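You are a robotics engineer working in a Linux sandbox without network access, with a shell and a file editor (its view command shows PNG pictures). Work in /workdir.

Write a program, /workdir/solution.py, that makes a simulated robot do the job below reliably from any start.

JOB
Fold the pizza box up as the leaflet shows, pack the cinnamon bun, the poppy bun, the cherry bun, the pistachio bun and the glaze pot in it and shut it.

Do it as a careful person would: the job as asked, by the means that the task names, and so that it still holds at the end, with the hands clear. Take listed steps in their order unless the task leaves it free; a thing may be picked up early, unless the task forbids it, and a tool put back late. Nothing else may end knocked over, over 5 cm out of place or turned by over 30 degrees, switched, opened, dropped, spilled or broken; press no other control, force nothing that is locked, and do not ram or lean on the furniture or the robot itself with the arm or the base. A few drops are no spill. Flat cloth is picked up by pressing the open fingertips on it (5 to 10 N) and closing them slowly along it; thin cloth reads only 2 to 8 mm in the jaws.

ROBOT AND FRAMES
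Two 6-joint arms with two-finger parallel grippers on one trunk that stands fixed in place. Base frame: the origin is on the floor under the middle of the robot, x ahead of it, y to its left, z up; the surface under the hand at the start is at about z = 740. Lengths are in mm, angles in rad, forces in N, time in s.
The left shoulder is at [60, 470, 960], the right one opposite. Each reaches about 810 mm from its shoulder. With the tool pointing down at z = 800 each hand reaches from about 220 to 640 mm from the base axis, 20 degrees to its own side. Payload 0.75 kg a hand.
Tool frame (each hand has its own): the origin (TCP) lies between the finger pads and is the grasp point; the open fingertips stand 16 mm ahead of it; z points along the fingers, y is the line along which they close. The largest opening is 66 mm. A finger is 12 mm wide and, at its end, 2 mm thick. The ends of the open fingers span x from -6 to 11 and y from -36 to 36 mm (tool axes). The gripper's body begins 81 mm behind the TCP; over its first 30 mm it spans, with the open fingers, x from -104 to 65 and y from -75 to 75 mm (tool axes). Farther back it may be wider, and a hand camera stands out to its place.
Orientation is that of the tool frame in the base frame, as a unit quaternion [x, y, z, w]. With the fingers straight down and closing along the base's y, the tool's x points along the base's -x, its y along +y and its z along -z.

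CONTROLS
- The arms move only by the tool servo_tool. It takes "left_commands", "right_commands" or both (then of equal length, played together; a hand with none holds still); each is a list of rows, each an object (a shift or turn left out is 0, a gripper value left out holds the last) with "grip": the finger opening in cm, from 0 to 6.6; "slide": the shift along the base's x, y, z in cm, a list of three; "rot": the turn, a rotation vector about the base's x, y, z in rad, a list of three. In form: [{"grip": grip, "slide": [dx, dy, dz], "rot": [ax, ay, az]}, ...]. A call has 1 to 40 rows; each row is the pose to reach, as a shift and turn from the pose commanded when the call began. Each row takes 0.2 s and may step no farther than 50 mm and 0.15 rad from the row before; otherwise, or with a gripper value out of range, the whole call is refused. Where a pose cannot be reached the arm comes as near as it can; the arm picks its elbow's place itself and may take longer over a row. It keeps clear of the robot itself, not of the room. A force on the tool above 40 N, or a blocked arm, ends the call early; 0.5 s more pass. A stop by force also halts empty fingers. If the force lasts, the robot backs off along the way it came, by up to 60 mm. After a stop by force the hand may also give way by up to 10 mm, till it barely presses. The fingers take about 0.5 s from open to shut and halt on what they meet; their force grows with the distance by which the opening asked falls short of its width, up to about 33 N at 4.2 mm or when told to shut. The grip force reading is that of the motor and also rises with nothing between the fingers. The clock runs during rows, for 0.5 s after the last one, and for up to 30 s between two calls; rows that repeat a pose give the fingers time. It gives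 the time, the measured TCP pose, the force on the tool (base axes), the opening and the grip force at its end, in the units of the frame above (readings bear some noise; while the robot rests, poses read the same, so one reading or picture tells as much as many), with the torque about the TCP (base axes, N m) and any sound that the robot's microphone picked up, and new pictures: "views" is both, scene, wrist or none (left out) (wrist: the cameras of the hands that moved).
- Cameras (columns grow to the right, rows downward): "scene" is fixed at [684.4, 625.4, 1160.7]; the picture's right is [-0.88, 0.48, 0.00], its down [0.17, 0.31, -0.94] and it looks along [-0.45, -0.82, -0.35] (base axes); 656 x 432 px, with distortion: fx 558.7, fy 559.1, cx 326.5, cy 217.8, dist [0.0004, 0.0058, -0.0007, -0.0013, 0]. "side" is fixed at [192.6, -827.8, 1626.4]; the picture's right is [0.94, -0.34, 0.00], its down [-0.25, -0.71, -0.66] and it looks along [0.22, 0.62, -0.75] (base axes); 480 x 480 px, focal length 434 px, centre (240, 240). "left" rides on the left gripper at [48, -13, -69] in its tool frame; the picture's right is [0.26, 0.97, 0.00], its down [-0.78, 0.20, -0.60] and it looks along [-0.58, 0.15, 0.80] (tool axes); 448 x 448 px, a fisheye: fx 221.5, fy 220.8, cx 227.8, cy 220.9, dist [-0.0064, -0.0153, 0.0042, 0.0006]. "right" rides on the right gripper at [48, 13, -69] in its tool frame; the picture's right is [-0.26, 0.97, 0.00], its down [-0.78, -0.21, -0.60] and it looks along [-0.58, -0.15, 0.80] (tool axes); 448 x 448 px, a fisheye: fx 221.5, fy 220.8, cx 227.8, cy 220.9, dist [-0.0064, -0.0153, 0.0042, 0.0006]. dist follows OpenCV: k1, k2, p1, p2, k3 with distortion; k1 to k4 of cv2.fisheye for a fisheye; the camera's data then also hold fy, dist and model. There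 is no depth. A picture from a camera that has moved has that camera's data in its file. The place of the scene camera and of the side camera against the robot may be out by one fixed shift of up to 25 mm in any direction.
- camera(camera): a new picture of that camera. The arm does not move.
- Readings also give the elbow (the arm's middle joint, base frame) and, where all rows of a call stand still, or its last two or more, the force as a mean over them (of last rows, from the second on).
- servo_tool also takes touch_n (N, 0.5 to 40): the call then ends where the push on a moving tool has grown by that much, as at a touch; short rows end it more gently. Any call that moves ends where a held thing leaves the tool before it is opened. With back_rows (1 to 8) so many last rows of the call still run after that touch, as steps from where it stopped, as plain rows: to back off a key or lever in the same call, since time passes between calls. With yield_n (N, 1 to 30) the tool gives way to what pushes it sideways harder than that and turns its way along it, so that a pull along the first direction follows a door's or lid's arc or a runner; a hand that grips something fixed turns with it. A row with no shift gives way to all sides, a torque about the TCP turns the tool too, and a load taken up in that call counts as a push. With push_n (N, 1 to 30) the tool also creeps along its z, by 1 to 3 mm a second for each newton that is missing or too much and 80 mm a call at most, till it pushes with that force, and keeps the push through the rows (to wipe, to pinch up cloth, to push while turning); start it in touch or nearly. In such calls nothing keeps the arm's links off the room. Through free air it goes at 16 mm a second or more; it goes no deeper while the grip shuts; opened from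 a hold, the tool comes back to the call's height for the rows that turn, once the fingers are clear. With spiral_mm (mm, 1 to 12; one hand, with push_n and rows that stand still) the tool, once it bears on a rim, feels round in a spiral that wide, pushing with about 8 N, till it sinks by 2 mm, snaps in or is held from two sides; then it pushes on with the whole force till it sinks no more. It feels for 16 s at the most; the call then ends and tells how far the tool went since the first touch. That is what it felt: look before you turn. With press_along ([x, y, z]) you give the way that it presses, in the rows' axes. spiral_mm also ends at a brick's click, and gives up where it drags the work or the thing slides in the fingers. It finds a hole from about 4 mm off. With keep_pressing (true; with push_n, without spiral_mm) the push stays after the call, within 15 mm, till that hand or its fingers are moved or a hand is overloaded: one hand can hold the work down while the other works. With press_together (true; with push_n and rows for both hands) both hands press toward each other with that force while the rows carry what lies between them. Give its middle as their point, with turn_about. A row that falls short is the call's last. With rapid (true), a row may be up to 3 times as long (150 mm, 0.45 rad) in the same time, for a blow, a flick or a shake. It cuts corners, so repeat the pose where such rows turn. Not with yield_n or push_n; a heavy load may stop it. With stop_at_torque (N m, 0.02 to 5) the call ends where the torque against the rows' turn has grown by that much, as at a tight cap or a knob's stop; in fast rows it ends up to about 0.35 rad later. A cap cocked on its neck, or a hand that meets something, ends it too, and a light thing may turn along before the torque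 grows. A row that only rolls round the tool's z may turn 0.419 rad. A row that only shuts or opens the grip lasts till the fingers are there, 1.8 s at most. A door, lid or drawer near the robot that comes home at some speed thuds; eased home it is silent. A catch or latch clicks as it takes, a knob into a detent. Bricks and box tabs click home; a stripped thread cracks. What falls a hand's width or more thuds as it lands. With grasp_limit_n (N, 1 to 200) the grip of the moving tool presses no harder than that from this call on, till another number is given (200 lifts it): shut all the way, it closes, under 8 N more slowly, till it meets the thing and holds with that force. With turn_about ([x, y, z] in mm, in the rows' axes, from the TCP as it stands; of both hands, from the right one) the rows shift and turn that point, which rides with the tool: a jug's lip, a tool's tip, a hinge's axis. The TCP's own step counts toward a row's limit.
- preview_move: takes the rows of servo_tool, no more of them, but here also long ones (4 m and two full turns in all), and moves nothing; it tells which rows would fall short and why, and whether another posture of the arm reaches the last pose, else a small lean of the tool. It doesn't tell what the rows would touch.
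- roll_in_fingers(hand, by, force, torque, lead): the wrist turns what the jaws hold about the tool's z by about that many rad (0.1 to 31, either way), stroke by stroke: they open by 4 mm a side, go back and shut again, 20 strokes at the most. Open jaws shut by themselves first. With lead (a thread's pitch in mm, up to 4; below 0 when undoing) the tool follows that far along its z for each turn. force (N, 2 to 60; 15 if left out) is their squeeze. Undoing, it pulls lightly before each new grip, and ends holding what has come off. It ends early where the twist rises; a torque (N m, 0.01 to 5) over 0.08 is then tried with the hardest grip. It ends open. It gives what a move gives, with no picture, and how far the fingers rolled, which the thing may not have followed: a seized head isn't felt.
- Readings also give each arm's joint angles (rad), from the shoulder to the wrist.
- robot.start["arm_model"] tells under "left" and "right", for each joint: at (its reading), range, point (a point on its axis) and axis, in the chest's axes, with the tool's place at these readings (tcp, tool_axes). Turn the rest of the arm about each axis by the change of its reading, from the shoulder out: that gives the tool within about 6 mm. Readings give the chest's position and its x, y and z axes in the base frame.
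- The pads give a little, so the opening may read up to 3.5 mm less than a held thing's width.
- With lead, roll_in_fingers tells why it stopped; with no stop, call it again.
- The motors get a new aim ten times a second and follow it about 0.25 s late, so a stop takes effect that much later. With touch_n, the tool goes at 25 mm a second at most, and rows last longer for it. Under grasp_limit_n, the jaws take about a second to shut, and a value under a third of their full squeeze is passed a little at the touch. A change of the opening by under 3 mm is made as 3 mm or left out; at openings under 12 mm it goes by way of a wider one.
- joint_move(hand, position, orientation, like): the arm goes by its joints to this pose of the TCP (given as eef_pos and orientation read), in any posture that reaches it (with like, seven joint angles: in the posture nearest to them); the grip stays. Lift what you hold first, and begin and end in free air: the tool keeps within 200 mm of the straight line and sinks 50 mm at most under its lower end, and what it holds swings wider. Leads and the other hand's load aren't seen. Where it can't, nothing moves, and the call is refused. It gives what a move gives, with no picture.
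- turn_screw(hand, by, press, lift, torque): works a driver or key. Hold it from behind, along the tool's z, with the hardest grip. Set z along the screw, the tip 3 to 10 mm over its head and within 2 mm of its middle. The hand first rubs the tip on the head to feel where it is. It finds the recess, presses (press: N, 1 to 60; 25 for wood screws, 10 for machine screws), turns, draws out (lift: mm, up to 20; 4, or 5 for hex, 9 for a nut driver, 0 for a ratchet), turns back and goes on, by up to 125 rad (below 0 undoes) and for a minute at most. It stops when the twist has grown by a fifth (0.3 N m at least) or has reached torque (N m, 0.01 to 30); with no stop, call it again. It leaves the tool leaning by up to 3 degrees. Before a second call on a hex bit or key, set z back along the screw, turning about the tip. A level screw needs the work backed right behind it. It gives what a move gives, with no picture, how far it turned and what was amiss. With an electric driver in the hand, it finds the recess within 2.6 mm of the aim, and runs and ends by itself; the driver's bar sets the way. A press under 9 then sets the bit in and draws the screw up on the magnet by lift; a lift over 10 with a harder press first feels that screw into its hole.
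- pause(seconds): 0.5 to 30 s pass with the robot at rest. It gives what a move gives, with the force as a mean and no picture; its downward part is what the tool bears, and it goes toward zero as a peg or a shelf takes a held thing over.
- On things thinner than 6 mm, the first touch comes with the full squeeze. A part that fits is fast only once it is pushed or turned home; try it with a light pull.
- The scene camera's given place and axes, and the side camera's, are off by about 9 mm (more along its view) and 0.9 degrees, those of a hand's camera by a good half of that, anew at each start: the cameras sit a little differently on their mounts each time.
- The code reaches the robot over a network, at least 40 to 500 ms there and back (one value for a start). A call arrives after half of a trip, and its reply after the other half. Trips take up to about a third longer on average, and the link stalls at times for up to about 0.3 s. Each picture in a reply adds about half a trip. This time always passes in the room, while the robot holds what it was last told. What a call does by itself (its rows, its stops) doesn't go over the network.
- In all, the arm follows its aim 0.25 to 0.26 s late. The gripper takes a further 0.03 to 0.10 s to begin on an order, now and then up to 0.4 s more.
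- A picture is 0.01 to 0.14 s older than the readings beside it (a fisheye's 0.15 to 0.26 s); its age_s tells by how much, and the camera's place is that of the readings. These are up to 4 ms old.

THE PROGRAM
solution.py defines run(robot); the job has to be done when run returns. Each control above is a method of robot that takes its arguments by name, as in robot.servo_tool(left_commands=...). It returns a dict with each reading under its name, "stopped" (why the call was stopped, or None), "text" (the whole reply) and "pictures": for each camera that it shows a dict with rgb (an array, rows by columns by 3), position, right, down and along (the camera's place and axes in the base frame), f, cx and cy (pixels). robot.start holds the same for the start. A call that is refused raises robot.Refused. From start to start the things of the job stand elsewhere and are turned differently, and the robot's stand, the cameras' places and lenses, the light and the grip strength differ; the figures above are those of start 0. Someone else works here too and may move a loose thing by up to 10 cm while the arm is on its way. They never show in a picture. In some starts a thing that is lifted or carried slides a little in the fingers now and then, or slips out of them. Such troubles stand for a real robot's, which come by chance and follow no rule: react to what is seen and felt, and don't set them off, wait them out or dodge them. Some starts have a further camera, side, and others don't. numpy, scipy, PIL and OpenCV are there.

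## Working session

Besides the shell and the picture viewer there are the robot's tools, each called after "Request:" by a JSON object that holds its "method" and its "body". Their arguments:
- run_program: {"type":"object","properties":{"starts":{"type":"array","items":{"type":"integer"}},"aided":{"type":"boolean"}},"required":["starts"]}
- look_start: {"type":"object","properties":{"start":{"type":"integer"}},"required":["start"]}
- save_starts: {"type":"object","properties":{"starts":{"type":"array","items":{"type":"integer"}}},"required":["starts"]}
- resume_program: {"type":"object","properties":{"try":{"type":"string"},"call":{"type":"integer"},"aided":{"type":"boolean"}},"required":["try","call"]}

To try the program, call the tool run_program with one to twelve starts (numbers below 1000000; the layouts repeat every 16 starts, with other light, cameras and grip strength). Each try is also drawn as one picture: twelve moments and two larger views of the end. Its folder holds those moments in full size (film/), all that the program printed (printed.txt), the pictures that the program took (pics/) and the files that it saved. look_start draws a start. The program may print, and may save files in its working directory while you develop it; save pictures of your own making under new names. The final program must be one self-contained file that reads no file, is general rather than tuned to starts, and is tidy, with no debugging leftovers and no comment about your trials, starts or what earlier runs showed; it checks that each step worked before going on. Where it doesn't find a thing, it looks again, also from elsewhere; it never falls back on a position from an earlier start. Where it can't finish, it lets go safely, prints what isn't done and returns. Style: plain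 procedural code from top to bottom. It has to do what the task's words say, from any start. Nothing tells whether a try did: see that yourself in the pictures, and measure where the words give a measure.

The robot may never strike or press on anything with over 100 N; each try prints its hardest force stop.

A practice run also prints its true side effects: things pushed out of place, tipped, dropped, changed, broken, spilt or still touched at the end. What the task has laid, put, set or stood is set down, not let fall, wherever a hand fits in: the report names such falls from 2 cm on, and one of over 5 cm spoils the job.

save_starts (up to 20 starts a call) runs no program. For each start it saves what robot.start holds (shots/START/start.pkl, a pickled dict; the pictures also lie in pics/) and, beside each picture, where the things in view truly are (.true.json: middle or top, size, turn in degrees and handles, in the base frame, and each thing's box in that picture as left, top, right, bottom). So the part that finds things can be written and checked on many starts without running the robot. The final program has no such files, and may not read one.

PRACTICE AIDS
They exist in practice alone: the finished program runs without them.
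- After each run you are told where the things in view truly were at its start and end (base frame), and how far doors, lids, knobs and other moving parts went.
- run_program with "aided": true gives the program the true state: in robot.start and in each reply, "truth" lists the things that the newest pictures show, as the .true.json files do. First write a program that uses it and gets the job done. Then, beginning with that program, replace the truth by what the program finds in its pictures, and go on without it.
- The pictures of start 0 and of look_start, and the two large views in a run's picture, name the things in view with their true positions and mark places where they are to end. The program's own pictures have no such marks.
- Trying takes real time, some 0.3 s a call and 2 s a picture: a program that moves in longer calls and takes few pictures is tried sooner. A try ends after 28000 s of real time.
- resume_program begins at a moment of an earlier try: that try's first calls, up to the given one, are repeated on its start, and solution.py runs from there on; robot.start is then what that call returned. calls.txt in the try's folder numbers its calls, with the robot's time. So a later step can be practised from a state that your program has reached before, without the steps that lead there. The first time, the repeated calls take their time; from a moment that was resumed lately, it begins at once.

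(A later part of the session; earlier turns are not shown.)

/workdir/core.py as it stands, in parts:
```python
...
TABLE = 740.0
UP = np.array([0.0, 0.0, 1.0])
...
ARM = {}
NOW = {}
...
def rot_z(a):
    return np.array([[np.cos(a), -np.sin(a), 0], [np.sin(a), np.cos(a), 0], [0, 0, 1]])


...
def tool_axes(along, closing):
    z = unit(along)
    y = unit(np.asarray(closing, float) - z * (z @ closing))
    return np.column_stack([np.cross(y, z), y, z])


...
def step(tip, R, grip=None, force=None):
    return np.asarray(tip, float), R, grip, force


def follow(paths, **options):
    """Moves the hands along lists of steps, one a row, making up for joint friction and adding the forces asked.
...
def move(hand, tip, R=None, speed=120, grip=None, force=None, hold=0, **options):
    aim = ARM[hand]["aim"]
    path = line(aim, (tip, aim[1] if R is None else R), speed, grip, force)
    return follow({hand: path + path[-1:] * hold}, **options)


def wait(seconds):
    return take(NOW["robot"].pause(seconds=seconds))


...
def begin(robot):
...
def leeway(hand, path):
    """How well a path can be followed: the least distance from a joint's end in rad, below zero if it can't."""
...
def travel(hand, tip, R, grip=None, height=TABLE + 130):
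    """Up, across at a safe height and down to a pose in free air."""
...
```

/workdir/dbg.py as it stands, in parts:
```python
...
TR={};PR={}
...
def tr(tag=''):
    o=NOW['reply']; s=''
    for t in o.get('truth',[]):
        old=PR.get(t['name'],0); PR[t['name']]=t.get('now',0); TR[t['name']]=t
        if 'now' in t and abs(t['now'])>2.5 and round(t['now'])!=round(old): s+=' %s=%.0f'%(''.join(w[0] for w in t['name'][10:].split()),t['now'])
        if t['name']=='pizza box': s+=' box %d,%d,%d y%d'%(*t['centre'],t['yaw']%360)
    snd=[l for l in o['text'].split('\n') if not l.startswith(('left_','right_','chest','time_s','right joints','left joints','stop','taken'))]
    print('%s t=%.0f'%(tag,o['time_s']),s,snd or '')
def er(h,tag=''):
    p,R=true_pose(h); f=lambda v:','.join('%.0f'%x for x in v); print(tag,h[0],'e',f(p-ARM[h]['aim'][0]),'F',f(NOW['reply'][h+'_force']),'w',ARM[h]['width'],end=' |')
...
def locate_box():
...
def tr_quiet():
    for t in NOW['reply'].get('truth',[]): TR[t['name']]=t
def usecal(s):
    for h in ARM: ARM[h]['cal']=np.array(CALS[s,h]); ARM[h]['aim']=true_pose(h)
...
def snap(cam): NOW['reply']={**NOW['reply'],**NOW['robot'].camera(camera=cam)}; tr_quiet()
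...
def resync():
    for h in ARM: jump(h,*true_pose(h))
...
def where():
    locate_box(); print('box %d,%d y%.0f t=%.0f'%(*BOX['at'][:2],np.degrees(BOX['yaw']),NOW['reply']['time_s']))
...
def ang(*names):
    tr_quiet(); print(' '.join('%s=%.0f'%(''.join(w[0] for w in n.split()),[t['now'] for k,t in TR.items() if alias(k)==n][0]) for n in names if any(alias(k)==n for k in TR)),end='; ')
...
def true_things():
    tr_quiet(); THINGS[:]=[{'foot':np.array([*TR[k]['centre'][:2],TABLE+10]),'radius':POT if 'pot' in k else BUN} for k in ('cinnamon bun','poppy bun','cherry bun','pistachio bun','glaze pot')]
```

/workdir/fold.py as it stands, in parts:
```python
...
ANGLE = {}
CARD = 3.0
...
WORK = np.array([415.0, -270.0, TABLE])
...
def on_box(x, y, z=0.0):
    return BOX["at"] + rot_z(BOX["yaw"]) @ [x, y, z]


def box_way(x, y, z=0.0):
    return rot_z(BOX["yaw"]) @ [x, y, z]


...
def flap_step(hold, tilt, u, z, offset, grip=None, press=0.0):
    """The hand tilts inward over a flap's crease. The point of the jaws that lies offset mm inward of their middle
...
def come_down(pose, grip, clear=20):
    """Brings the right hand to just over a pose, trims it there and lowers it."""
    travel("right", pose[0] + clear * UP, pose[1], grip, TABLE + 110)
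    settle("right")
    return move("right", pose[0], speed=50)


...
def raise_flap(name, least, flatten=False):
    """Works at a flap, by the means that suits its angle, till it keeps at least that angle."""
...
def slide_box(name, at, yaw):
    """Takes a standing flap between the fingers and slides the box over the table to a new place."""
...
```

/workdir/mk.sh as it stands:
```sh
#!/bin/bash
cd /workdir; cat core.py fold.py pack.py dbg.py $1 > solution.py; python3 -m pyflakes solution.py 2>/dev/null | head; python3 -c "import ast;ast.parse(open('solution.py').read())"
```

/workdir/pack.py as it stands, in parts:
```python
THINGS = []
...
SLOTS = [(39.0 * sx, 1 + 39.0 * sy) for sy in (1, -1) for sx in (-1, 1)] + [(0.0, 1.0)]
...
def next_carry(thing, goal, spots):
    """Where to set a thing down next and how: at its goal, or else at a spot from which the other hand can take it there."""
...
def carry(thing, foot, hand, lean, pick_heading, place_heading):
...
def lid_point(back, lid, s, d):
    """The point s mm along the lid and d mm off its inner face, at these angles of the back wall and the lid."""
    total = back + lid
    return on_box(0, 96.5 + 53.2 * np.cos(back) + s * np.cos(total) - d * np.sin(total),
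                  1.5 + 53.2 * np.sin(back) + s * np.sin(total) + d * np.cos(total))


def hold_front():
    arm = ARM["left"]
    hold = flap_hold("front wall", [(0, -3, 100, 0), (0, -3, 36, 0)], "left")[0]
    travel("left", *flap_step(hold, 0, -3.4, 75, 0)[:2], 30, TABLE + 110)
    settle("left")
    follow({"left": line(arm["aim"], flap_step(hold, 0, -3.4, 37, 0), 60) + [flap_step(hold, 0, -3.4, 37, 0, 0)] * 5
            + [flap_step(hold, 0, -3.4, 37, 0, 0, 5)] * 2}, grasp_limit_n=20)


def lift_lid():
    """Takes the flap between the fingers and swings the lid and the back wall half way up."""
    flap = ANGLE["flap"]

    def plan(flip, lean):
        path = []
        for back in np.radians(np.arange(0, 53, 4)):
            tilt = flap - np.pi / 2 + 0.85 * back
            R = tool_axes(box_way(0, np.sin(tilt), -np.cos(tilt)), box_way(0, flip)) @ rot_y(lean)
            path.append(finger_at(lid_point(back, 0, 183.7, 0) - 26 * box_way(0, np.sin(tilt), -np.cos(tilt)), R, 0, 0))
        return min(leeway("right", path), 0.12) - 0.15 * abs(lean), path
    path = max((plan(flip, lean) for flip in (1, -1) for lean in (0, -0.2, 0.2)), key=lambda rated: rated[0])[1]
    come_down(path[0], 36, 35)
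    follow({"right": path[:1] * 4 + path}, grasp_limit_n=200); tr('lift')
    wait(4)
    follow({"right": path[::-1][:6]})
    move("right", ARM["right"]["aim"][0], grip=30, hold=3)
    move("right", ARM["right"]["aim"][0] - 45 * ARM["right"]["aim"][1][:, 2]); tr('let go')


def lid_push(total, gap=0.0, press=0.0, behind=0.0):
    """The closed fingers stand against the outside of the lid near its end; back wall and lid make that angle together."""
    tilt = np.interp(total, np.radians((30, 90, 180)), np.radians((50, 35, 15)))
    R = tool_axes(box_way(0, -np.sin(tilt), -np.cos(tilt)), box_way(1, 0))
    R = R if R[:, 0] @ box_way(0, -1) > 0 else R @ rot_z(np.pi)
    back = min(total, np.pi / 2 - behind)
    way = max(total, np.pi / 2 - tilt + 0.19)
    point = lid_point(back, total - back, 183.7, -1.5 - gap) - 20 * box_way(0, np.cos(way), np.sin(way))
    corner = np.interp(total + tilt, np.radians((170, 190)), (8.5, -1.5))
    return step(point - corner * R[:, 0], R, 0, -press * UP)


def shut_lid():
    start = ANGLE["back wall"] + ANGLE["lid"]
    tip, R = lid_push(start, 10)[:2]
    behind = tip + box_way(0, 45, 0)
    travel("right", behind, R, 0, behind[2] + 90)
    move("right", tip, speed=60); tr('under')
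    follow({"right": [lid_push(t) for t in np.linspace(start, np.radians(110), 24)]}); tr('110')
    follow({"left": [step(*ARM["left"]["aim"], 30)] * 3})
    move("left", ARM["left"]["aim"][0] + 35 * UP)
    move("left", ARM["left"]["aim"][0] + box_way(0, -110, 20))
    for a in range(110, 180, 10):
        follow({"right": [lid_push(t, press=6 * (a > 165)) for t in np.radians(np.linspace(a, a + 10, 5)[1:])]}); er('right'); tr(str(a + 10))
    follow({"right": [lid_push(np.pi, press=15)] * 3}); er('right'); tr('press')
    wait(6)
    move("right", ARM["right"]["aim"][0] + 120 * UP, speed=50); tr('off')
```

View /workdir/runs/055_start3/film.png

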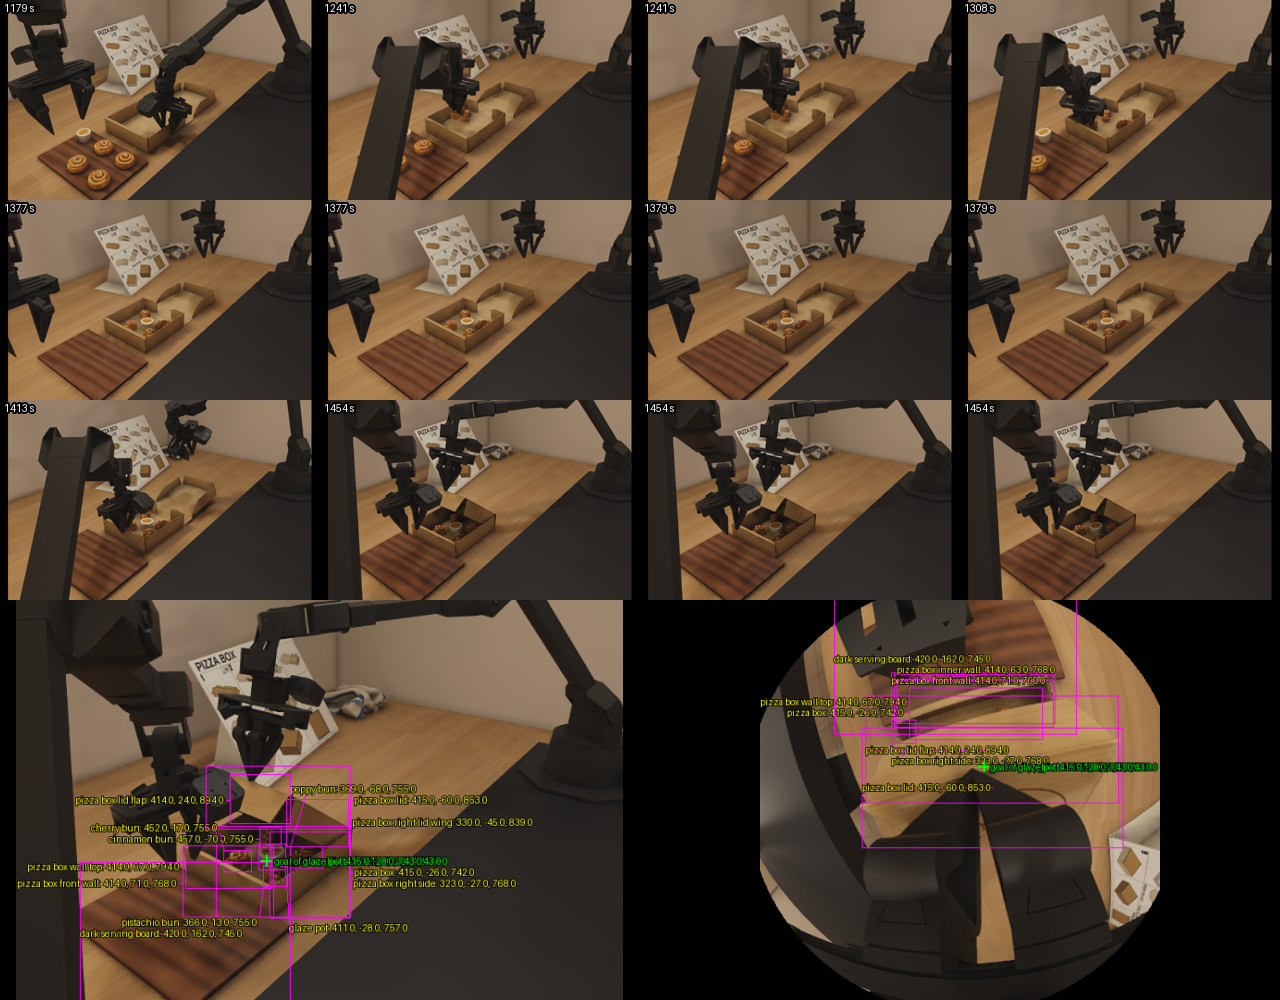

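```bash
cd /workdir && python3 - <<'E'
s=open('pack.py').read()
s=s.replace('''            + [flap_step(hold, 0, -3.4, 37, 0, 0, 5)] * 2}, grasp_limit_n=20)
''','''            + [flap_step(hold, 0, -3.4, 37, 0, 0, 5)] * 2}, grasp_limit_n=200)
    return hold
''')
s=s.replace("np.arange(0, 53, 4)","np.arange(0, 45, 4)").replace("tilt = flap - np.pi / 2 + 0.85 * back","tilt = flap - np.pi / 2 + 1.1 * back")
a=s.index("def shut_lid")
s=s[:a]+'''def shut_lid(hold):
    def shoehorn(u, out=0.0):
        width = 11 + 5 * u
        return flap_step(hold, -0.52 * u, 1.8 + 0.5 * out, 46 - 3 * u + 0.87 * out, -width / 2, width, 6 * (u == 1 and not out))
    start = ANGLE["back wall"] + ANGLE["lid"]
    tip, R = lid_push(start, 10)[:2]
    behind = tip + box_way(0, 45, 0)
    travel("right", behind, R, 0, behind[2] + 90)
    move("right", tip, speed=60); lidnote('under')
    follow({"right": [lid_push(t) for t in np.linspace(start, np.radians(110), 24)]}); lidnote('110')
    follow({"left": [flap_step(hold, 0, -3.4, 37, 0, 11)] * 3 + [shoehorn(u) for u in np.linspace(0, 1, 8)] + [shoehorn(1)] * 2}); er('left'); lidnote('horn')
    for a in (110, 130, 150):
        follow({"right": [lid_push(t) for t in np.radians(np.linspace(a, a + 20, 9)[1:])]}); er('right'); lidnote(str(a + 20))
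    follow({"right": [lid_push(np.radians(172), press=5)] * 3}); er('right'); lidnote('172')
    follow({"left": [shoehorn(1, out) for out in (0.1, 5, 10, 20, 35, 50)]}); lidnote('out')
    follow({"right": [lid_push(t, press=5) for t in np.radians(np.linspace(172, 180, 6))]}); er('right'); lidnote('180')
    follow({"right": [lid_push(np.pi, press=15)] * 3}); er('right'); lidnote('press')
    wait(6)
    move("right", ARM["right"]["aim"][0] + 30 * UP, speed=30); lidnote('off')
    move("right", ARM["right"]["aim"][0] + 120 * UP, speed=80); wait(10); lidnote('off')
'''
s=s.replace("tr('lift')","lidnote('lift')").replace("tr('let go')","lidnote('let go')")
open('pack.py','w').write(s)
E
cat >> dbg.py <<'E'
def lidnote(tag):
    tr_quiet(); b=np.degrees(np.arcsin(np.clip((TR['pizza box lid']['pivot'][2]-741.5)/53.2,-1,1))); c=TR['pizza box']['centre']
    bw=np.degrees(np.arctan2(TR['pizza box lid']['pivot'][2]-741.5,np.hypot(*np.subtract(TR['pizza box lid']['pivot'],c)[:2])-96.5))
    print(tag,'bw=%.0f'%bw,end=' '); ang('lid','flap','wall top'); print(c,[l for l in NOW['reply']['text'].split('\n') if 'heard' in l] or '')
    ANGLE['back wall']=np.radians(bw)
E
cat > tmp/r.py <<'E'
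def run(robot):
    begin(robot); usecal(3); resync(); snap('left'); snap('scene'); snap('right'); locate_box(); where()
    hold=hold_front(); lift_lid(); snap('scene'); snap('right'); locate_box(); lidnote('');shut_lid(hold); snap('scene'); tr()
E
./mk.sh tmp/r.py
```

```text
(no output)
```

Request:
{"method": "resume_program", "body": {"try": "053_start3", "call": 623, "aided": true}}

```text
start 3: the program ran to its end; ended at 1465 s after 37 calls; force stops 5, the hardest at 46 N; side effects: none; picture: runs/056_start3/film.png
truly, at the start (base frame, mm): pizza box middle [392.0, -210.0, 741.0], turned -167.0 degrees; cinnamon bun middle [327.0, 106.0, 762.0]; pizza box inside top [392.0, -212.0, 743.0], turned -167.0 degrees; poppy bun middle [328.0, 196.0, 762.0]; cherry bun middle [418.0, 105.0, 762.0]; pistachio bun middle [418.0, 195.0, 762.0]; glaze pot middle [507.0, 105.0, 764.0], turned -90.0 degrees; dark serving board middle [418.0, 150.0, 745.0], turned -90.0 degrees; pizza box right side middle [277.0, -237.0, 741.0], turned to 0.0 degrees (shut 90.0, open 0.0); pizza box right front ear middle [249.0, -118.0, 741.0], turned to -0.0 degrees (shut 90.0, open 0.0); pizza box inner wall middle [350.0, -33.0, 741.0], turned to 0.0 degrees (shut 90.0, open 0.0); pizza box front wall middle [364.0, -90.0, 741.0], turned to -0.0 degrees (shut 90.0, open 0.0); pizza box wall top middle [357.0, -61.0, 741.0], turned to -0.0 degrees (shut 90.0, open 0.0); pizza box right back ear middle [305.0, -357.0, 741.0], turned to 0.0 degrees (shut 90.0, open 0.0); pizza box left front ear middle [479.0, -64.0, 741.0], turned to -0.0 degrees (shut 90.0, open 0.0); pizza box left side middle [507.0, -183.0, 741.0], turned to 0.0 degrees (shut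 90.0, open 0.0)
truly, at the end (base frame, mm): pizza box middle [435.0, -10.0, 741.0], turned -176.0 degrees; cinnamon bun middle [482.0, -50.0, 755.0]; pizza box inside top [435.0, -12.0, 743.0], turned -176.0 degrees; poppy bun middle [391.0, -56.0, 755.0]; cherry bun middle [470.0, 36.0, 755.0]; pistachio bun middle [383.0, 25.0, 755.0]; glaze pot middle [433.0, -13.0, 757.0], turned -129.0 degrees; pizza box lid flap middle [431.0, 43.0, 887.0], turned to 96.4 degrees (shut 90.0, open 0.0); pizza box wall top middle [429.0, 83.0, 794.0], turned to 92.1 degrees (shut 90.0, open 0.0); pizza box front wall middle [428.0, 86.0, 768.0], turned to 89.5 degrees (shut 90.0, open 0.0); pizza box inner wall middle [429.0, 79.0, 768.0], turned to 87.2 degrees (shut 90.0, open 0.0); pizza box lid middle [437.0, -41.0, 850.0], turned to 60.1 degrees (shut 90.0, open 0.0); pizza box left lid wing middle [520.0, -20.0, 836.0], turned to 97.3 degrees (shut 90.0, open 0.0); dark serving board middle [422.0, 181.0, 745.0], turned -87.0 degrees; pizza box right lid wing middle [351.0, -31.0, 835.0], turned to 95.3 degrees (shut 90.0, open 0.0); pizza box left side middle [526.0, -4.0, 768.0], turned to 89.4 degrees (shut 90.0, open 0.0)
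truly, parts that move: pizza box right side turns from 90 (shut) to 0 (open) degrees: 0 at the start, 0 to 89.4 on the way, 89.4 at the end; pizza box right front ear turns from 90 (shut) to 0 (open) degrees: -0 at the start, -0 to 90 on the way, 89.6 at the end; pizza box inner wall turns from 90 (shut) to 0 (open) degrees: 0 at the start, 0 to 97.7 on the way, 87.2 at the end; pizza box front wall turns from 90 (shut) to 0 (open) degrees: -0 at the start, -0 to 90.1 on the way, 89.5 at the end; pizza box wall top turns from 90 (shut) to 0 (open) degrees: -0 at the start, -0 to 92.1 on the way, 92.1 at the end; pizza box right back ear turns from 90 (shut) to 0 (open) degrees: 0 at the start, 0 to 90 on the way, 89.3 at the end; pizza box left front ear turns from 90 (shut) to 0 (open) degrees: -0 at the start, -0 to -0 on the way, -0 at the end; pizza box left side turns from 90 (shut) to 0 (open) degrees: 0 at the start, 0 to 89.4 on the way, 89.4 at the end
box 404,-64 y178 t=1378
lift bw=34 l=15 f=98 wt=83; [403.0, -63.0, 743.0] 
let go bw=6 l=-0 f=97 wt=83; [403.0, -63.0, 741.0] 
 bw=6 l=-0 f=97 wt=83; [403.0, -63.0, 741.0] 
SHORT ['stopped in row 3 (right hand): the force on the tool passed its limit at 40 N (the readings are from after the']
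SHORT ['stopped in row 5 (right hand): the force on the tool passed its limit at 40 N (the readings are from after the']
under bw=6 l=-0 f=97 wt=83; [403.0, -63.0, 742.0] 
110 bw=90 l=18 f=97 wt=84; [404.0, -62.0, 741.0] 
 l e 0,0,1 F 11,-9,-5 w 16.8 |horn bw=89 l=12 f=97 wt=84; [407.0, -38.0, 741.0] 
 r e 2,-3,4 F -10,-10,-1 w 0.0 |130 bw=91 l=30 f=97 wt=84; [407.0, -38.0, 741.0] 
SHORT ['stopped in row 8 (right hand): the force on the tool passed its limit at 40 N (the readings are from after the']
 r e 0,0,0 F 3,1,7 w 0.0 |150 bw=90 l=38 f=93 wt=90; [425.0, -28.0, 741.0] 
SHORT ['stopped in row 4 (right hand): the force on the tool passed its limit at 40 N (the readings are from after the']
 r e 0,0,0 F 7,5,6 w 0.3 |170 bw=90 l=38 f=92 wt=91; [434.0, -20.0, 741.0] 
SHORT ['stopped in row 4 (right hand): the force on the tool passed its limit at 46 N (the readings are from after the']
 r e 0,0,0 F 11,10,5 w 0.0 |172 bw=89 l=38 f=92 wt=92; [445.0, -10.0, 741.0] 
out bw=90 l=38 f=79 wt=92; [445.0, -10.0, 741.0] 
 r e 1,0,26 F -14,-20,20 w 0.0 |180 bw=90 l=76 f=95 wt=92; [437.0, -7.0, 741.0] 
 r e -5,-3,-0 F 3,3,5 w 0.0 |press bw=90 l=90 f=96 wt=92; [435.0, -10.0, 741.0] 
off bw=86 l=77 f=96 wt=92; [435.0, -10.0, 741.0] 
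off bw=82 l=60 f=96 wt=92; [435.0, -10.0, 741.0] 
 t=1465  box 435,-10,741 y184 lf=96 wt=92 fw=90 iw=87 l=60 llw=97 rlw=95 ls=89
```

```bash
cd /workdir && ls runs/056_start3/film; sed -n 623,662p runs/056_start3/calls.txt | tr '\n' ';'
```

```text
00_1375s.png
01_1375s.png
02_1379s.png
03_1379s.png
04_1379s.png
05_1412s.png
06_1412s.png
07_1465s.png
08_1465s.png
09_1465s.png
10_1465s.png
11_1465s.png
623 1376.0 s servo_tool;624 1377.0 s joint_move;625 1378.1 s joint_move;626 1378.4 s camera;627 1378.9 s camera;628 1379.4 s camera;629 1382.6 s joint_move;630 1384.5 s servo_tool;631 1385.8 s servo_tool;632 1387.0 s servo_tool;633 1390.5 s servo_tool;634 1393.9 s joint_move;635 1395.7 s servo_tool;636 1397.3 s servo_tool;637 1401.5 s servo_tool;638 1406.3 s pause;639 1408.4 s servo_tool;640 1410.2 s servo_tool;641 1411.5 s servo_tool;642 1411.8 s camera;643 1412.2 s camera;644 1415.6 s joint_move;645 1417.2 s servo_tool;646 1419.4 s servo_tool;647 1425.0 s servo_tool;648 1428.5 s servo_tool;649 1430.9 s servo_tool;650 1433.6 s servo_tool;651 1435.1 s servo_tool;652 1436.6 s servo_tool;653 1438.6 s servo_tool;654 1441.0 s servo_tool;655 1442.5 s servo_tool;656 1449.3 s pause;657 1451.3 s servo_tool;658 1453.8 s servo_tool;659 1464.6 s pause;660 1464.9 s camera;
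```

View /workdir/runs/055_start3/film/08_1413s.png

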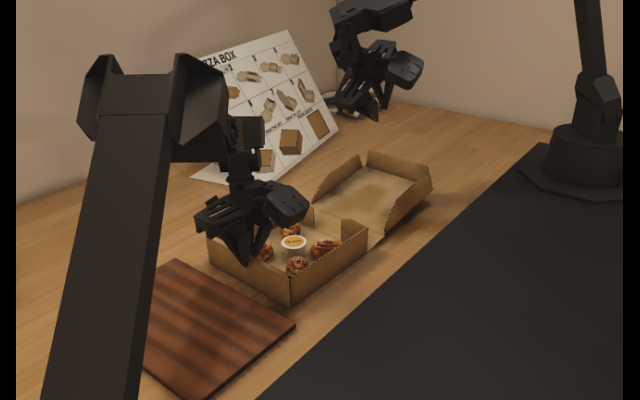

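```bash
cd /workdir && python3 - <<'E'
s=open('pack.py').read()
a=s.index("def lift_lid"); b=s.index("def lid_push")
s=s[:a]+'''def lift_lid():
    """Takes a wing lightly between the fingers, so that it can turn there, and swings lid and back wall up."""
    def plan(side):
        inward, path = ANGLE["right wing" if side > 0 else "left wing"] - np.pi / 2, []
        for back in np.radians(np.arange(0, 73, 4)):
            tilt = 0.28 * back
            across = box_way(side * np.cos(inward), -np.sin(inward) * np.sin(back), np.sin(inward) * np.cos(back))
            along = box_way(0, np.sin(tilt), -np.cos(tilt))
            R = tool_axes(along - across * (along @ across), across)
            R = R if R[:, 0] @ box_way(0, 1) > 0 else R @ rot_z(np.pi)
            path.append(step(lid_point(back, 0, 115, 32) + box_way(side * (87 - 32 * np.sin(inward)), 0) + R @ [-3.5, 0, 8], R, 0))
        return leeway("right", path), path
    path = max((plan(side) for side in (1, -1)), key=lambda rated: rated[0])[1]
    come_down(path[0], 30, 35)
    follow({"right": path[:1] * 7 + path}, grasp_limit_n=8); lidnote('lift')
    wait(5)
    follow({"right": path[::-1][:10]})
    move("right", ARM["right"]["aim"][0], grip=25, hold=3)
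    move("right", ARM["right"]["aim"][0] + 75 * UP); lidnote('let go')


'''+s[b:]
s=s.replace('''    follow({"left": [flap_step(hold, 0, -3.4, 37, 0, 11)] * 3 + [shoehorn(u) for u in np.linspace(0, 1, 8)] + [shoehorn(1)] * 2}); er('left'); lidnote('horn')
''','''    er('left'); snap('left'); snap('scene')
    follow({"left": [flap_step(hold, 0, -3.4, 37, 0, 11)] * 3}); er('left'); lidnote('open'); snap('left'); snap('scene')
    for u in (0,.3,.6,1):
        follow({"left": [shoehorn(u)] * 2}); er('left'); lidnote('horn')
    snap('left'); snap('scene'); return
''').replace("np.radians((50, 35, 15))","np.radians((45, 35, 15))")
open('pack.py','w').write(s)
E
./mk.sh tmp/r.py
```

```text
(no output)
```

Request:
{"method": "resume_program", "body": {"try": "053_start3", "call": 623, "aided": true}}

```text
start 3: the program ran to its end; ended at 1442 s after 38 calls; force stops 0; side effects: bun box front is still touched; bun box lid is still touched; bun box does not stay where it was left; picture: runs/057_start3/film.png
truly, at the start (base frame, mm): pizza box middle [392.0, -210.0, 741.0], turned -167.0 degrees; cinnamon bun middle [327.0, 106.0, 762.0]; pizza box inside top [392.0, -212.0, 743.0], turned -167.0 degrees; poppy bun middle [328.0, 196.0, 762.0]; cherry bun middle [418.0, 105.0, 762.0]; pistachio bun middle [418.0, 195.0, 762.0]; glaze pot middle [507.0, 105.0, 764.0], turned -90.0 degrees; dark serving board middle [418.0, 150.0, 745.0], turned -90.0 degrees; pizza box right side middle [277.0, -237.0, 741.0], turned to 0.0 degrees (shut 90.0, open 0.0); pizza box right front ear middle [249.0, -118.0, 741.0], turned to -0.0 degrees (shut 90.0, open 0.0); pizza box inner wall middle [350.0, -33.0, 741.0], turned to 0.0 degrees (shut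 90.0, open 0.0); pizza box front wall middle [364.0, -90.0, 741.0], turned to -0.0 degrees (shut 90.0, open 0.0); pizza box wall top middle [357.0, -61.0, 741.0], turned to -0.0 degrees (shut 90.0, open 0.0); pizza box right back ear middle [305.0, -357.0, 741.0], turned to 0.0 degrees (shut 90.0, open 0.0); pizza box left front ear middle [479.0, -64.0, 741.0], turned to -0.0 degrees (shut 90.0, open 0.0); pizza box left side middle [507.0, -183.0, 741.0], turned to 0.0 degrees (shut 90.0, open 0.0)
truly, at the end (base frame, mm): pizza box middle [405.0, -63.0, 782.0], turned 178.0 degrees; cinnamon bun middle [447.0, -91.0, 811.0]; pizza box inside top [405.0, -64.0, 785.0], turned 178.0 degrees; poppy bun middle [360.0, -88.0, 810.0]; cherry bun middle [444.0, -22.0, 777.0]; pistachio bun middle [359.0, -21.0, 778.0]; glaze pot middle [405.0, 4.0, 768.0], turned -136.0 degrees; pizza box wall top middle [408.0, 44.0, 791.0], turned to 88.3 degrees (shut 90.0, open 0.0); pizza box lid middle [404.0, -98.0, 958.0], turned to 11.1 degrees (shut 90.0, open 0.0); pizza box inner wall middle [408.0, 29.0, 769.0], turned to 90.9 degrees (shut 90.0, open 0.0); pizza box front wall middle [408.0, 36.0, 765.0], turned to 89.5 degrees (shut 90.0, open 0.0); pizza box right front ear middle [345.0, 34.0, 767.0], turned to 89.6 degrees (shut 90.0, open 0.0); pizza box right lid wing middle [320.0, -75.0, 952.0], turned to 95.7 degrees (shut 90.0, open 0.0); pizza box left lid wing middle [489.0, -81.0, 952.0], turned to 97.4 degrees (shut 90.0, open 0.0); pizza box lid flap middle [406.0, -40.0, 1029.0], turned to 96.5 degrees (shut 90.0, open 0.0); pizza box back wall middle [403.0, -144.0, 849.0], turned to 79.1 degrees (shut 90.0, open 0.0)
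truly, parts that move: pizza box right side turns from 90 (shut) to 0 (open) degrees: 0 at the start, 0 to 88.9 on the way, 88.9 at the end; pizza box right front ear turns from 90 (shut) to 0 (open) degrees: -0 at the start, -0 to 89.6 on the way, 89.6 at the end; pizza box inner wall turns from 90 (shut) to 0 (open) degrees: 0 at the start, 0 to 97.7 on the way, 90.9 at the end; pizza box front wall turns from 90 (shut) to 0 (open) degrees: -0 at the start, -0 to 89.6 on the way, 89.5 at the end; pizza box wall top turns from 90 (shut) to 0 (open) degrees: -0 at the start, -0 to 88.3 on the way, 88.3 at the end; pizza box right back ear turns from 90 (shut) to 0 (open) degrees: 0 at the start, 0 to 82.5 on the way, 82.5 at the end; pizza box left front ear turns from 90 (shut) to 0 (open) degrees: -0 at the start, -0 to -0 on the way, -0 at the end; pizza box left side turns from 90 (shut) to 0 (open) degrees: 0 at the start, 0 to 88.9 on the way, 88.9 at the end
box 404,-64 y178 t=1378
lift bw=64 l=9 f=97 wt=84; [403.0, -63.0, 742.0] 
let go bw=64 l=9 f=97 wt=84; [403.0, -63.0, 741.0] 
 bw=21 l=-2 f=97 wt=84; [403.0, -63.0, 741.0] 
under bw=21 l=-2 f=97 wt=84; [403.0, -63.0, 741.0] 
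110 bw=90 l=19 f=97 wt=84; [403.0, -63.0, 741.0] 
 l e 1,0,-2 F -0,1,9 w 8.4 | l e 1,2,-5 F 11,-14,-4 w 10.6 |open bw=90 l=19 f=97 wt=84; [404.0, -61.0, 741.0] 
 l e 1,2,-4 F 0,2,-8 w 10.6 |horn bw=90 l=19 f=97 wt=84; [404.0, -61.0, 741.0] 
 l e -0,1,-4 F 10,-12,-3 w 13.7 |horn bw=90 l=19 f=97 wt=84; [403.0, -62.0, 741.0] 
 l e -0,2,-4 F 11,-12,-5 w 13.7 |horn bw=90 l=19 f=97 wt=84; [404.0, -62.0, 741.0] 
 l e -2,5,-12 F 10,-10,-6 w 16.8 |horn bw=90 l=18 f=97 wt=84; [404.0, -57.0, 741.0] 
 t=1441  box 405,-63,783 y178 wt=88 l=11 iw=91 fw=90 rfe=90 rlw=96 llw=97 lf=96 bw=79
```

```bash
cd /workdir
python3 - <<'E'
s=open('pack.py').read()
a=s.index("def lid_push")
s=s[:a]+'''def lid_push(total, gap=0.0, press=0.0):
    """The closed fingers stand against the outside of the lid; back wall and lid make that angle together.
    While the lid is steep they push low on it, or the box would tip."""
    degrees = np.degrees(total)
    tilt = np.radians(np.interp(degrees, (30, 100, 180), (45, 38, 15)))
    R = tool_axes(box_way(0, -np.sin(tilt), -np.cos(tilt)), box_way(1, 0))
    R = R if R[:, 0] @ box_way(0, -1) > 0 else R @ rot_z(np.pi)
    back, way = min(total, np.pi / 2), max(total, np.pi / 2 - tilt + 0.19)
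    inset = np.interp(degrees, (85, 112, 150, 180), (20, 85, 85, 60))
    point = lid_point(back, total - back, 183.7, -1.5 - gap) - inset * box_way(0, np.cos(way), np.sin(way))
    corner = np.interp(total + tilt, np.radians((170, 190)), (8.5, -1.5))
    return step(point - corner * R[:, 0], R, 0, -press * UP)


def shut_lid(hold):
    def shoehorn(u, out=0.0):
        width = 11 + 5.5 * u
        return flap_step(hold, -0.55 * u, 1.8 + 0.52 * out, 44 - 3 * u + 0.85 * out, -width / 2, width)
    start = ANGLE["back wall"] + ANGLE["lid"]
    tip, R = lid_push(start, 10)[:2]
    behind = tip + box_way(0, 45, 0)
    travel("right", behind, R, 0, behind[2] + 90)
    move("right", tip, speed=60); lidnote('under')
    follow({"right": [lid_push(t) for t in np.linspace(start, np.radians(118), 34)]}); lidnote('118')
    follow({"left": [flap_step(hold, 0, -3.4, 37, 0)] * 2 + [flap_step(hold, 0, -3.4, 37, 0, 11)] * 3 + [shoehorn(u) for u in np.linspace(0, 1, 8)] + [shoehorn(1)] * 2}); er('left'); lidnote('horn')
    for a, b in ((118, 135), (135, 145), (145, 155), (155, 163), (163, 172)):
        follow({"right": [lid_push(t) for t in np.radians(np.linspace(a, b, 7)[1:])]}); er('right'); lidnote(str(b))
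    snap('left'); snap('scene')
    follow({"right": [lid_push(np.radians(172), press=5)] * 3}); er('right'); lidnote('172')
    follow({"left": [shoehorn(1, out) for out in (0.1, 5, 10, 20, 35, 50)]}); lidnote('out')
    follow({"right": [lid_push(t, press=5) for t in np.radians(np.linspace(172, 180, 6))]}); er('right'); lidnote('180')
    follow({"right": [lid_push(np.pi, press=10)] * 3}); er('right'); lidnote('press')
    wait(6)
    move("right", ARM["right"]["aim"][0] + 30 * UP, speed=30); lidnote('off')
    move("right", ARM["right"]["aim"][0] + 150 * UP, speed=80); wait(20); lidnote('off')
'''
open('pack.py','w').write(s)
s=open('dbg.py').read()
s=s.replace("ang('lid','flap','wall top')","ang('lid','flap','left wing','right wing')")
open('dbg.py','w').write(s)
E
cat > tmp/r.py <<'E'
def park(h): travel(h,np.array([330,330 if h=='left' else -330,TABLE+200]),tool_axes(-UP,(0,1,0)))
def run(robot):
    begin(robot); usecal(3); resync(); snap('scene'); snap('right'); locate_box(); where()
    park('left')
    move('right',ARM['right']['aim'][0]+100*UP)
    WORK[:2]=(410,-160)
    for n,a in (('flap',76),('right wing',78),('left wing',78)):
        try: raise_flap(n,np.radians(a))
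        except Stuck as e: print(e)
        where()
    slide_box('right side',np.array([380,-65,TABLE]),np.pi); where()
    snap('left'); snap('scene'); snap('right'); locate_box(); true_things()
    park('right'); last='left'
    spots=[t['foot'] for t in THINGS]+[on_box(*s,CARD) for s in SLOTS[2:]]+[on_box(0,-39,CARD)]
    for t,s in zip(THINGS,SLOTS):
        goal=on_box(*s,CARD)
        while np.linalg.norm(t['foot']-goal)>1:
            rate,foot,b=next_carry(t,goal,spots); print('%s %.2f'%b[1:3],end=' ')
            if b[1]!=last: park(last)
            last=b[1]
            carry(t,np.array(foot),*b[1:]); t['foot']=np.array(foot); print()
    park(last); print('PACKED'); snap('left'); snap('scene'); snap('right'); locate_box(); where()
    hold=hold_front(); lift_lid(); snap('scene'); snap('right'); locate_box(); lidnote('');shut_lid(hold); snap('scene'); tr()
E
./mk.sh tmp/r.py
```

```text
(no output)
```

Request:
{"method": "resume_program", "body": {"try": "051_start3", "call": 337, "aided": true}}

```text
start 3: the program ran to its end; ended at 1473 s after 336 calls; force stops 0; side effects: none; picture: runs/058_start3/film.png
truly, at the start (base frame, mm): pizza box middle [392.0, -210.0, 741.0], turned -167.0 degrees; cinnamon bun middle [327.0, 106.0, 762.0]; pizza box inside top [392.0, -212.0, 743.0], turned -167.0 degrees; poppy bun middle [328.0, 196.0, 762.0]; cherry bun middle [418.0, 105.0, 762.0]; pistachio bun middle [418.0, 195.0, 762.0]; glaze pot middle [507.0, 105.0, 764.0], turned -90.0 degrees; dark serving board middle [418.0, 150.0, 745.0], turned -90.0 degrees; pizza box right side middle [277.0, -237.0, 741.0], turned to 0.0 degrees (shut 90.0, open 0.0); pizza box right front ear middle [249.0, -118.0, 741.0], turned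 to -0.0 degrees (shut 90.0, open 0.0); pizza box inner wall middle [350.0, -33.0, 741.0], turned to 0.0 degrees (shut 90.0, open 0.0); pizza box front wall middle [364.0, -90.0, 741.0], turned to -0.0 degrees (shut 90.0, open 0.0); pizza box wall top middle [357.0, -61.0, 741.0], turned to -0.0 degrees (shut 90.0, open 0.0); pizza box right back ear middle [305.0, -357.0, 741.0], turned to 0.0 degrees (shut 90.0, open 0.0); pizza box left front ear middle [479.0, -64.0, 741.0], turned to -0.0 degrees (shut 90.0, open 0.0); pizza box left side middle [507.0, -183.0, 741.0], turned to 0.0 degrees (shut 90.0, open 0.0)
truly, at the end (base frame, mm): pizza box middle [389.0, -57.0, 741.0], turned 179.0 degrees; cinnamon bun middle [427.0, -104.0, 755.0]; pizza box inside top [388.0, -59.0, 743.0], turned 179.0 degrees; cherry bun middle [427.0, -18.0, 755.0]; pistachio bun middle [349.0, -20.0, 755.0]; glaze pot middle [382.0, -67.0, 757.0], turned -134.0 degrees; pizza box wall top middle [391.0, 36.0, 795.0], turned to 84.6 degrees (shut 90.0, open 0.0); pizza box front wall middle [391.0, 40.0, 768.0], turned to 89.5 degrees (shut 90.0, open 0.0); pizza box inner wall middle [391.0, 32.0, 769.0], turned to 94.6 degrees (shut 90.0, open 0.0); pizza box lid flap middle [391.0, 29.0, 766.0], turned to 88.7 degrees (shut 90.0, open 0.0); dark serving board middle [418.0, 150.0, 745.0], turned -90.0 degrees; pizza box lid middle [388.0, -62.0, 791.0], turned to 91.6 degrees (shut 90.0, open 0.0); pizza box right lid wing middle [301.0, -57.0, 770.0], turned to 88.0 degrees (shut 90.0, open 0.0); pizza box right side middle [297.0, -55.0, 768.0], turned to 89.5 degrees (shut 90.0, open 0.0); pizza box left lid wing middle [476.0, -61.0, 770.0], turned to 88.0 degrees (shut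 90.0, open 0.0); pizza box left side middle [480.0, -59.0, 768.0], turned to 89.5 degrees (shut 90.0, open 0.0)
truly, parts that move: pizza box right side turns from 90 (shut) to 0 (open) degrees: 0 at the start, 0 to 89.5 on the way, 89.5 at the end; pizza box right front ear turns from 90 (shut) to 0 (open) degrees: -0 at the start, -0 to 89.6 on the way, 89.6 at the end; pizza box inner wall turns from 90 (shut) to 0 (open) degrees: 0 at the start, 0 to 97.5 on the way, 94.6 at the end; pizza box front wall turns from 90 (shut) to 0 (open) degrees: -0 at the start, -0 to 89.6 on the way, 89.5 at the end; pizza box wall top turns from 90 (shut) to 0 (open) degrees: -0 at the start, -0 to 84.6 on the way, 84.6 at the end; pizza box right back ear turns from 90 (shut) to 0 (open) degrees: 0 at the start, 0 to 82.8 on the way, 82.5 at the end; pizza box left front ear turns from 90 (shut) to 0 (open) degrees: -0 at the start, -0 to 89.6 on the way, 89.6 at the end; pizza box left side turns from 90 (shut) to 0 (open) degrees: 0 at the start, 0 to 89.5 on the way, 89.5 at the end
box 401,-77 y178 t=750
| f 0 | f 0 g0.2 c-1 g-0.0 t-12=17 | f 17 c-1 t-1=82 | f 46 r2.0=89 o=143 | f 84 box 423,-138 y177 t=865
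| rw 0 g-0.0 g0.6 c-0 g0.1 t-13=0 | rw 0 g0.3 c-2 g-0.3 t-11=37 | rw 19 c-9 t-0=76 | rw 43 | rw 43 r2.0=89 o=142 | rw 84 box 417,-165 y178 t=986
| lw 1 g-0.6 g0.9 c-0 g-0.4 t-13=0 | lw 0 g0.2 c-1 g0.3 t-15=1 | lw 1 g1.0 c-1 g-0.7 t-15=1 | lw 1 g0.7 c-1 g0.4 t-15=1 | lw 1 g0.5 c-1 g0.2 t-14=18 | lw 18 c-1 t-5=69 | lw 37 | lw 37 r2.0=90 o=142 | lw 84 box 414,-162 y178 t=1202
box 381,-70 y179 t=1214
right -0.30 w45.9 g0.2 w45.9  r e -1,-2,-3 F -6,-7,3 w 45.9 |
left 0.42 w46.2 g0.0 w46.2  l e -3,2,-5 F -10,16,4 w 46.2 |
left -0.42 w46.2 g0.3 w46.2  l e -1,2,-2 F -6,7,6 w 46.2 |
left 0.00 w45.9 g0.6 w45.9  l e 2,1,-3 F 1,-1,4 w 45.9 |
left -0.30 w39.5 g8.4 w39.5  l e -3,1,-5 F 1,-1,4 w 39.5 |
PACKED
box 385,-66 y178 t=1364
lift bw=64 l=11 f=84 lw=82 rw=83; [386.0, -64.0, 741.0] 
let go bw=64 l=11 f=84 lw=84 rw=83; [386.0, -64.0, 741.0] 
 bw=22 l=3 f=84 lw=84 rw=83; [386.0, -64.0, 741.0] 
under bw=22 l=3 f=84 lw=84 rw=83; [386.0, -64.0, 741.0] 
118 bw=90 l=27 f=84 lw=84 rw=83; [386.0, -64.0, 741.0] 
 l e 0,2,-3 F 9,-9,-5 w 14.8 |horn bw=90 l=26 f=84 lw=84 rw=83; [387.0, -62.0, 742.0] 
 r e 2,-1,2 F -8,-9,1 w 0.0 |135 bw=89 l=42 f=84 lw=85 rw=85; [387.0, -61.0, 741.0] 
 r e 1,-1,2 F -7,-10,4 w 0.0 |145 bw=89 l=52 f=84 lw=87 rw=87; [387.0, -61.0, 741.0] 
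 r e 1,-3,0 F -8,-11,2 w 0.0 |155 bw=90 l=63 f=88 lw=87 rw=87; [387.0, -61.0, 741.0] 
 r e 2,-2,0 F -8,-12,4 w 0.0 |163 bw=91 l=71 f=98 lw=87 rw=87; [388.0, -59.0, 741.0] 
 r e 2,-2,0 F -9,-13,4 w 0.0 |172 bw=91 l=81 f=106 lw=88 rw=88; [389.0, -59.0, 741.0] 
 r e 2,-2,-1 F -2,-4,5 w 0.0 |172 bw=91 l=81 f=106 lw=88 rw=88; [389.0, -59.0, 741.0] 
out bw=90 l=82 f=95 lw=88 rw=88; [389.0, -59.0, 741.0] 
 r e -2,-4,-5 F -10,-13,5 w 0.0 |180 bw=91 l=92 f=89 lw=88 rw=88; [388.0, -58.0, 741.0] 
 r e -1,-4,-4 F -7,-10,6 w 0.0 |press bw=91 l=92 f=89 lw=88 rw=88; [388.0, -58.0, 741.0] 
off bw=90 l=92 f=89 lw=88 rw=88; [389.0, -57.0, 741.0] 
off bw=90 l=92 f=89 lw=88 rw=88; [389.0, -57.0, 741.0] 
 t=1472  box 389,-57,741 y179 wt=85 fw=90 iw=95 lf=89 l=92 rlw=88 rs=90 llw=88 ls=90
```

```bash
cd /workdir
mkdir -p keep && cp core.py fold.py pack.py dbg.py keep/; tail -45 runs/058_start3/calls.txt | tr '\n' ';'
```

```text
629 1355.6 s servo_tool;630 1357.5 s servo_tool;631 1359.1 s servo_tool;632 1360.4 s servo_tool;633 1363.0 s joint_move;634 1364.1 s servo_tool;635 1364.4 s camera;636 1364.9 s camera;637 1365.4 s camera;638 1368.6 s joint_move;639 1370.3 s servo_tool;640 1371.6 s servo_tool;641 1372.8 s servo_tool;642 1376.4 s servo_tool;643 1378.7 s joint_move;644 1380.4 s servo_tool;645 1382.0 s servo_tool;646 1389.9 s servo_tool;647 1395.7 s pause;648 1398.6 s servo_tool;649 1400.4 s servo_tool;650 1402.0 s servo_tool;651 1402.4 s camera;652 1402.8 s camera;653 1405.4 s joint_move;654 1407.1 s servo_tool;655 1408.8 s servo_tool;656 1416.4 s servo_tool;657 1420.2 s servo_tool;658 1422.3 s servo_tool;659 1424.3 s servo_tool;660 1426.9 s servo_tool;661 1429.5 s servo_tool;662 1432.0 s servo_tool;663 1432.3 s camera;664 1432.8 s camera;665 1434.4 s servo_tool;666 1436.4 s servo_tool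;667 1438.6 s servo_tool;668 1440.0 s servo_tool;669 1446.8 s pause;670 1448.7 s servo_tool;671 1451.5 s servo_tool;672 1472.3 s pause;673 1472.7 s camera;
```

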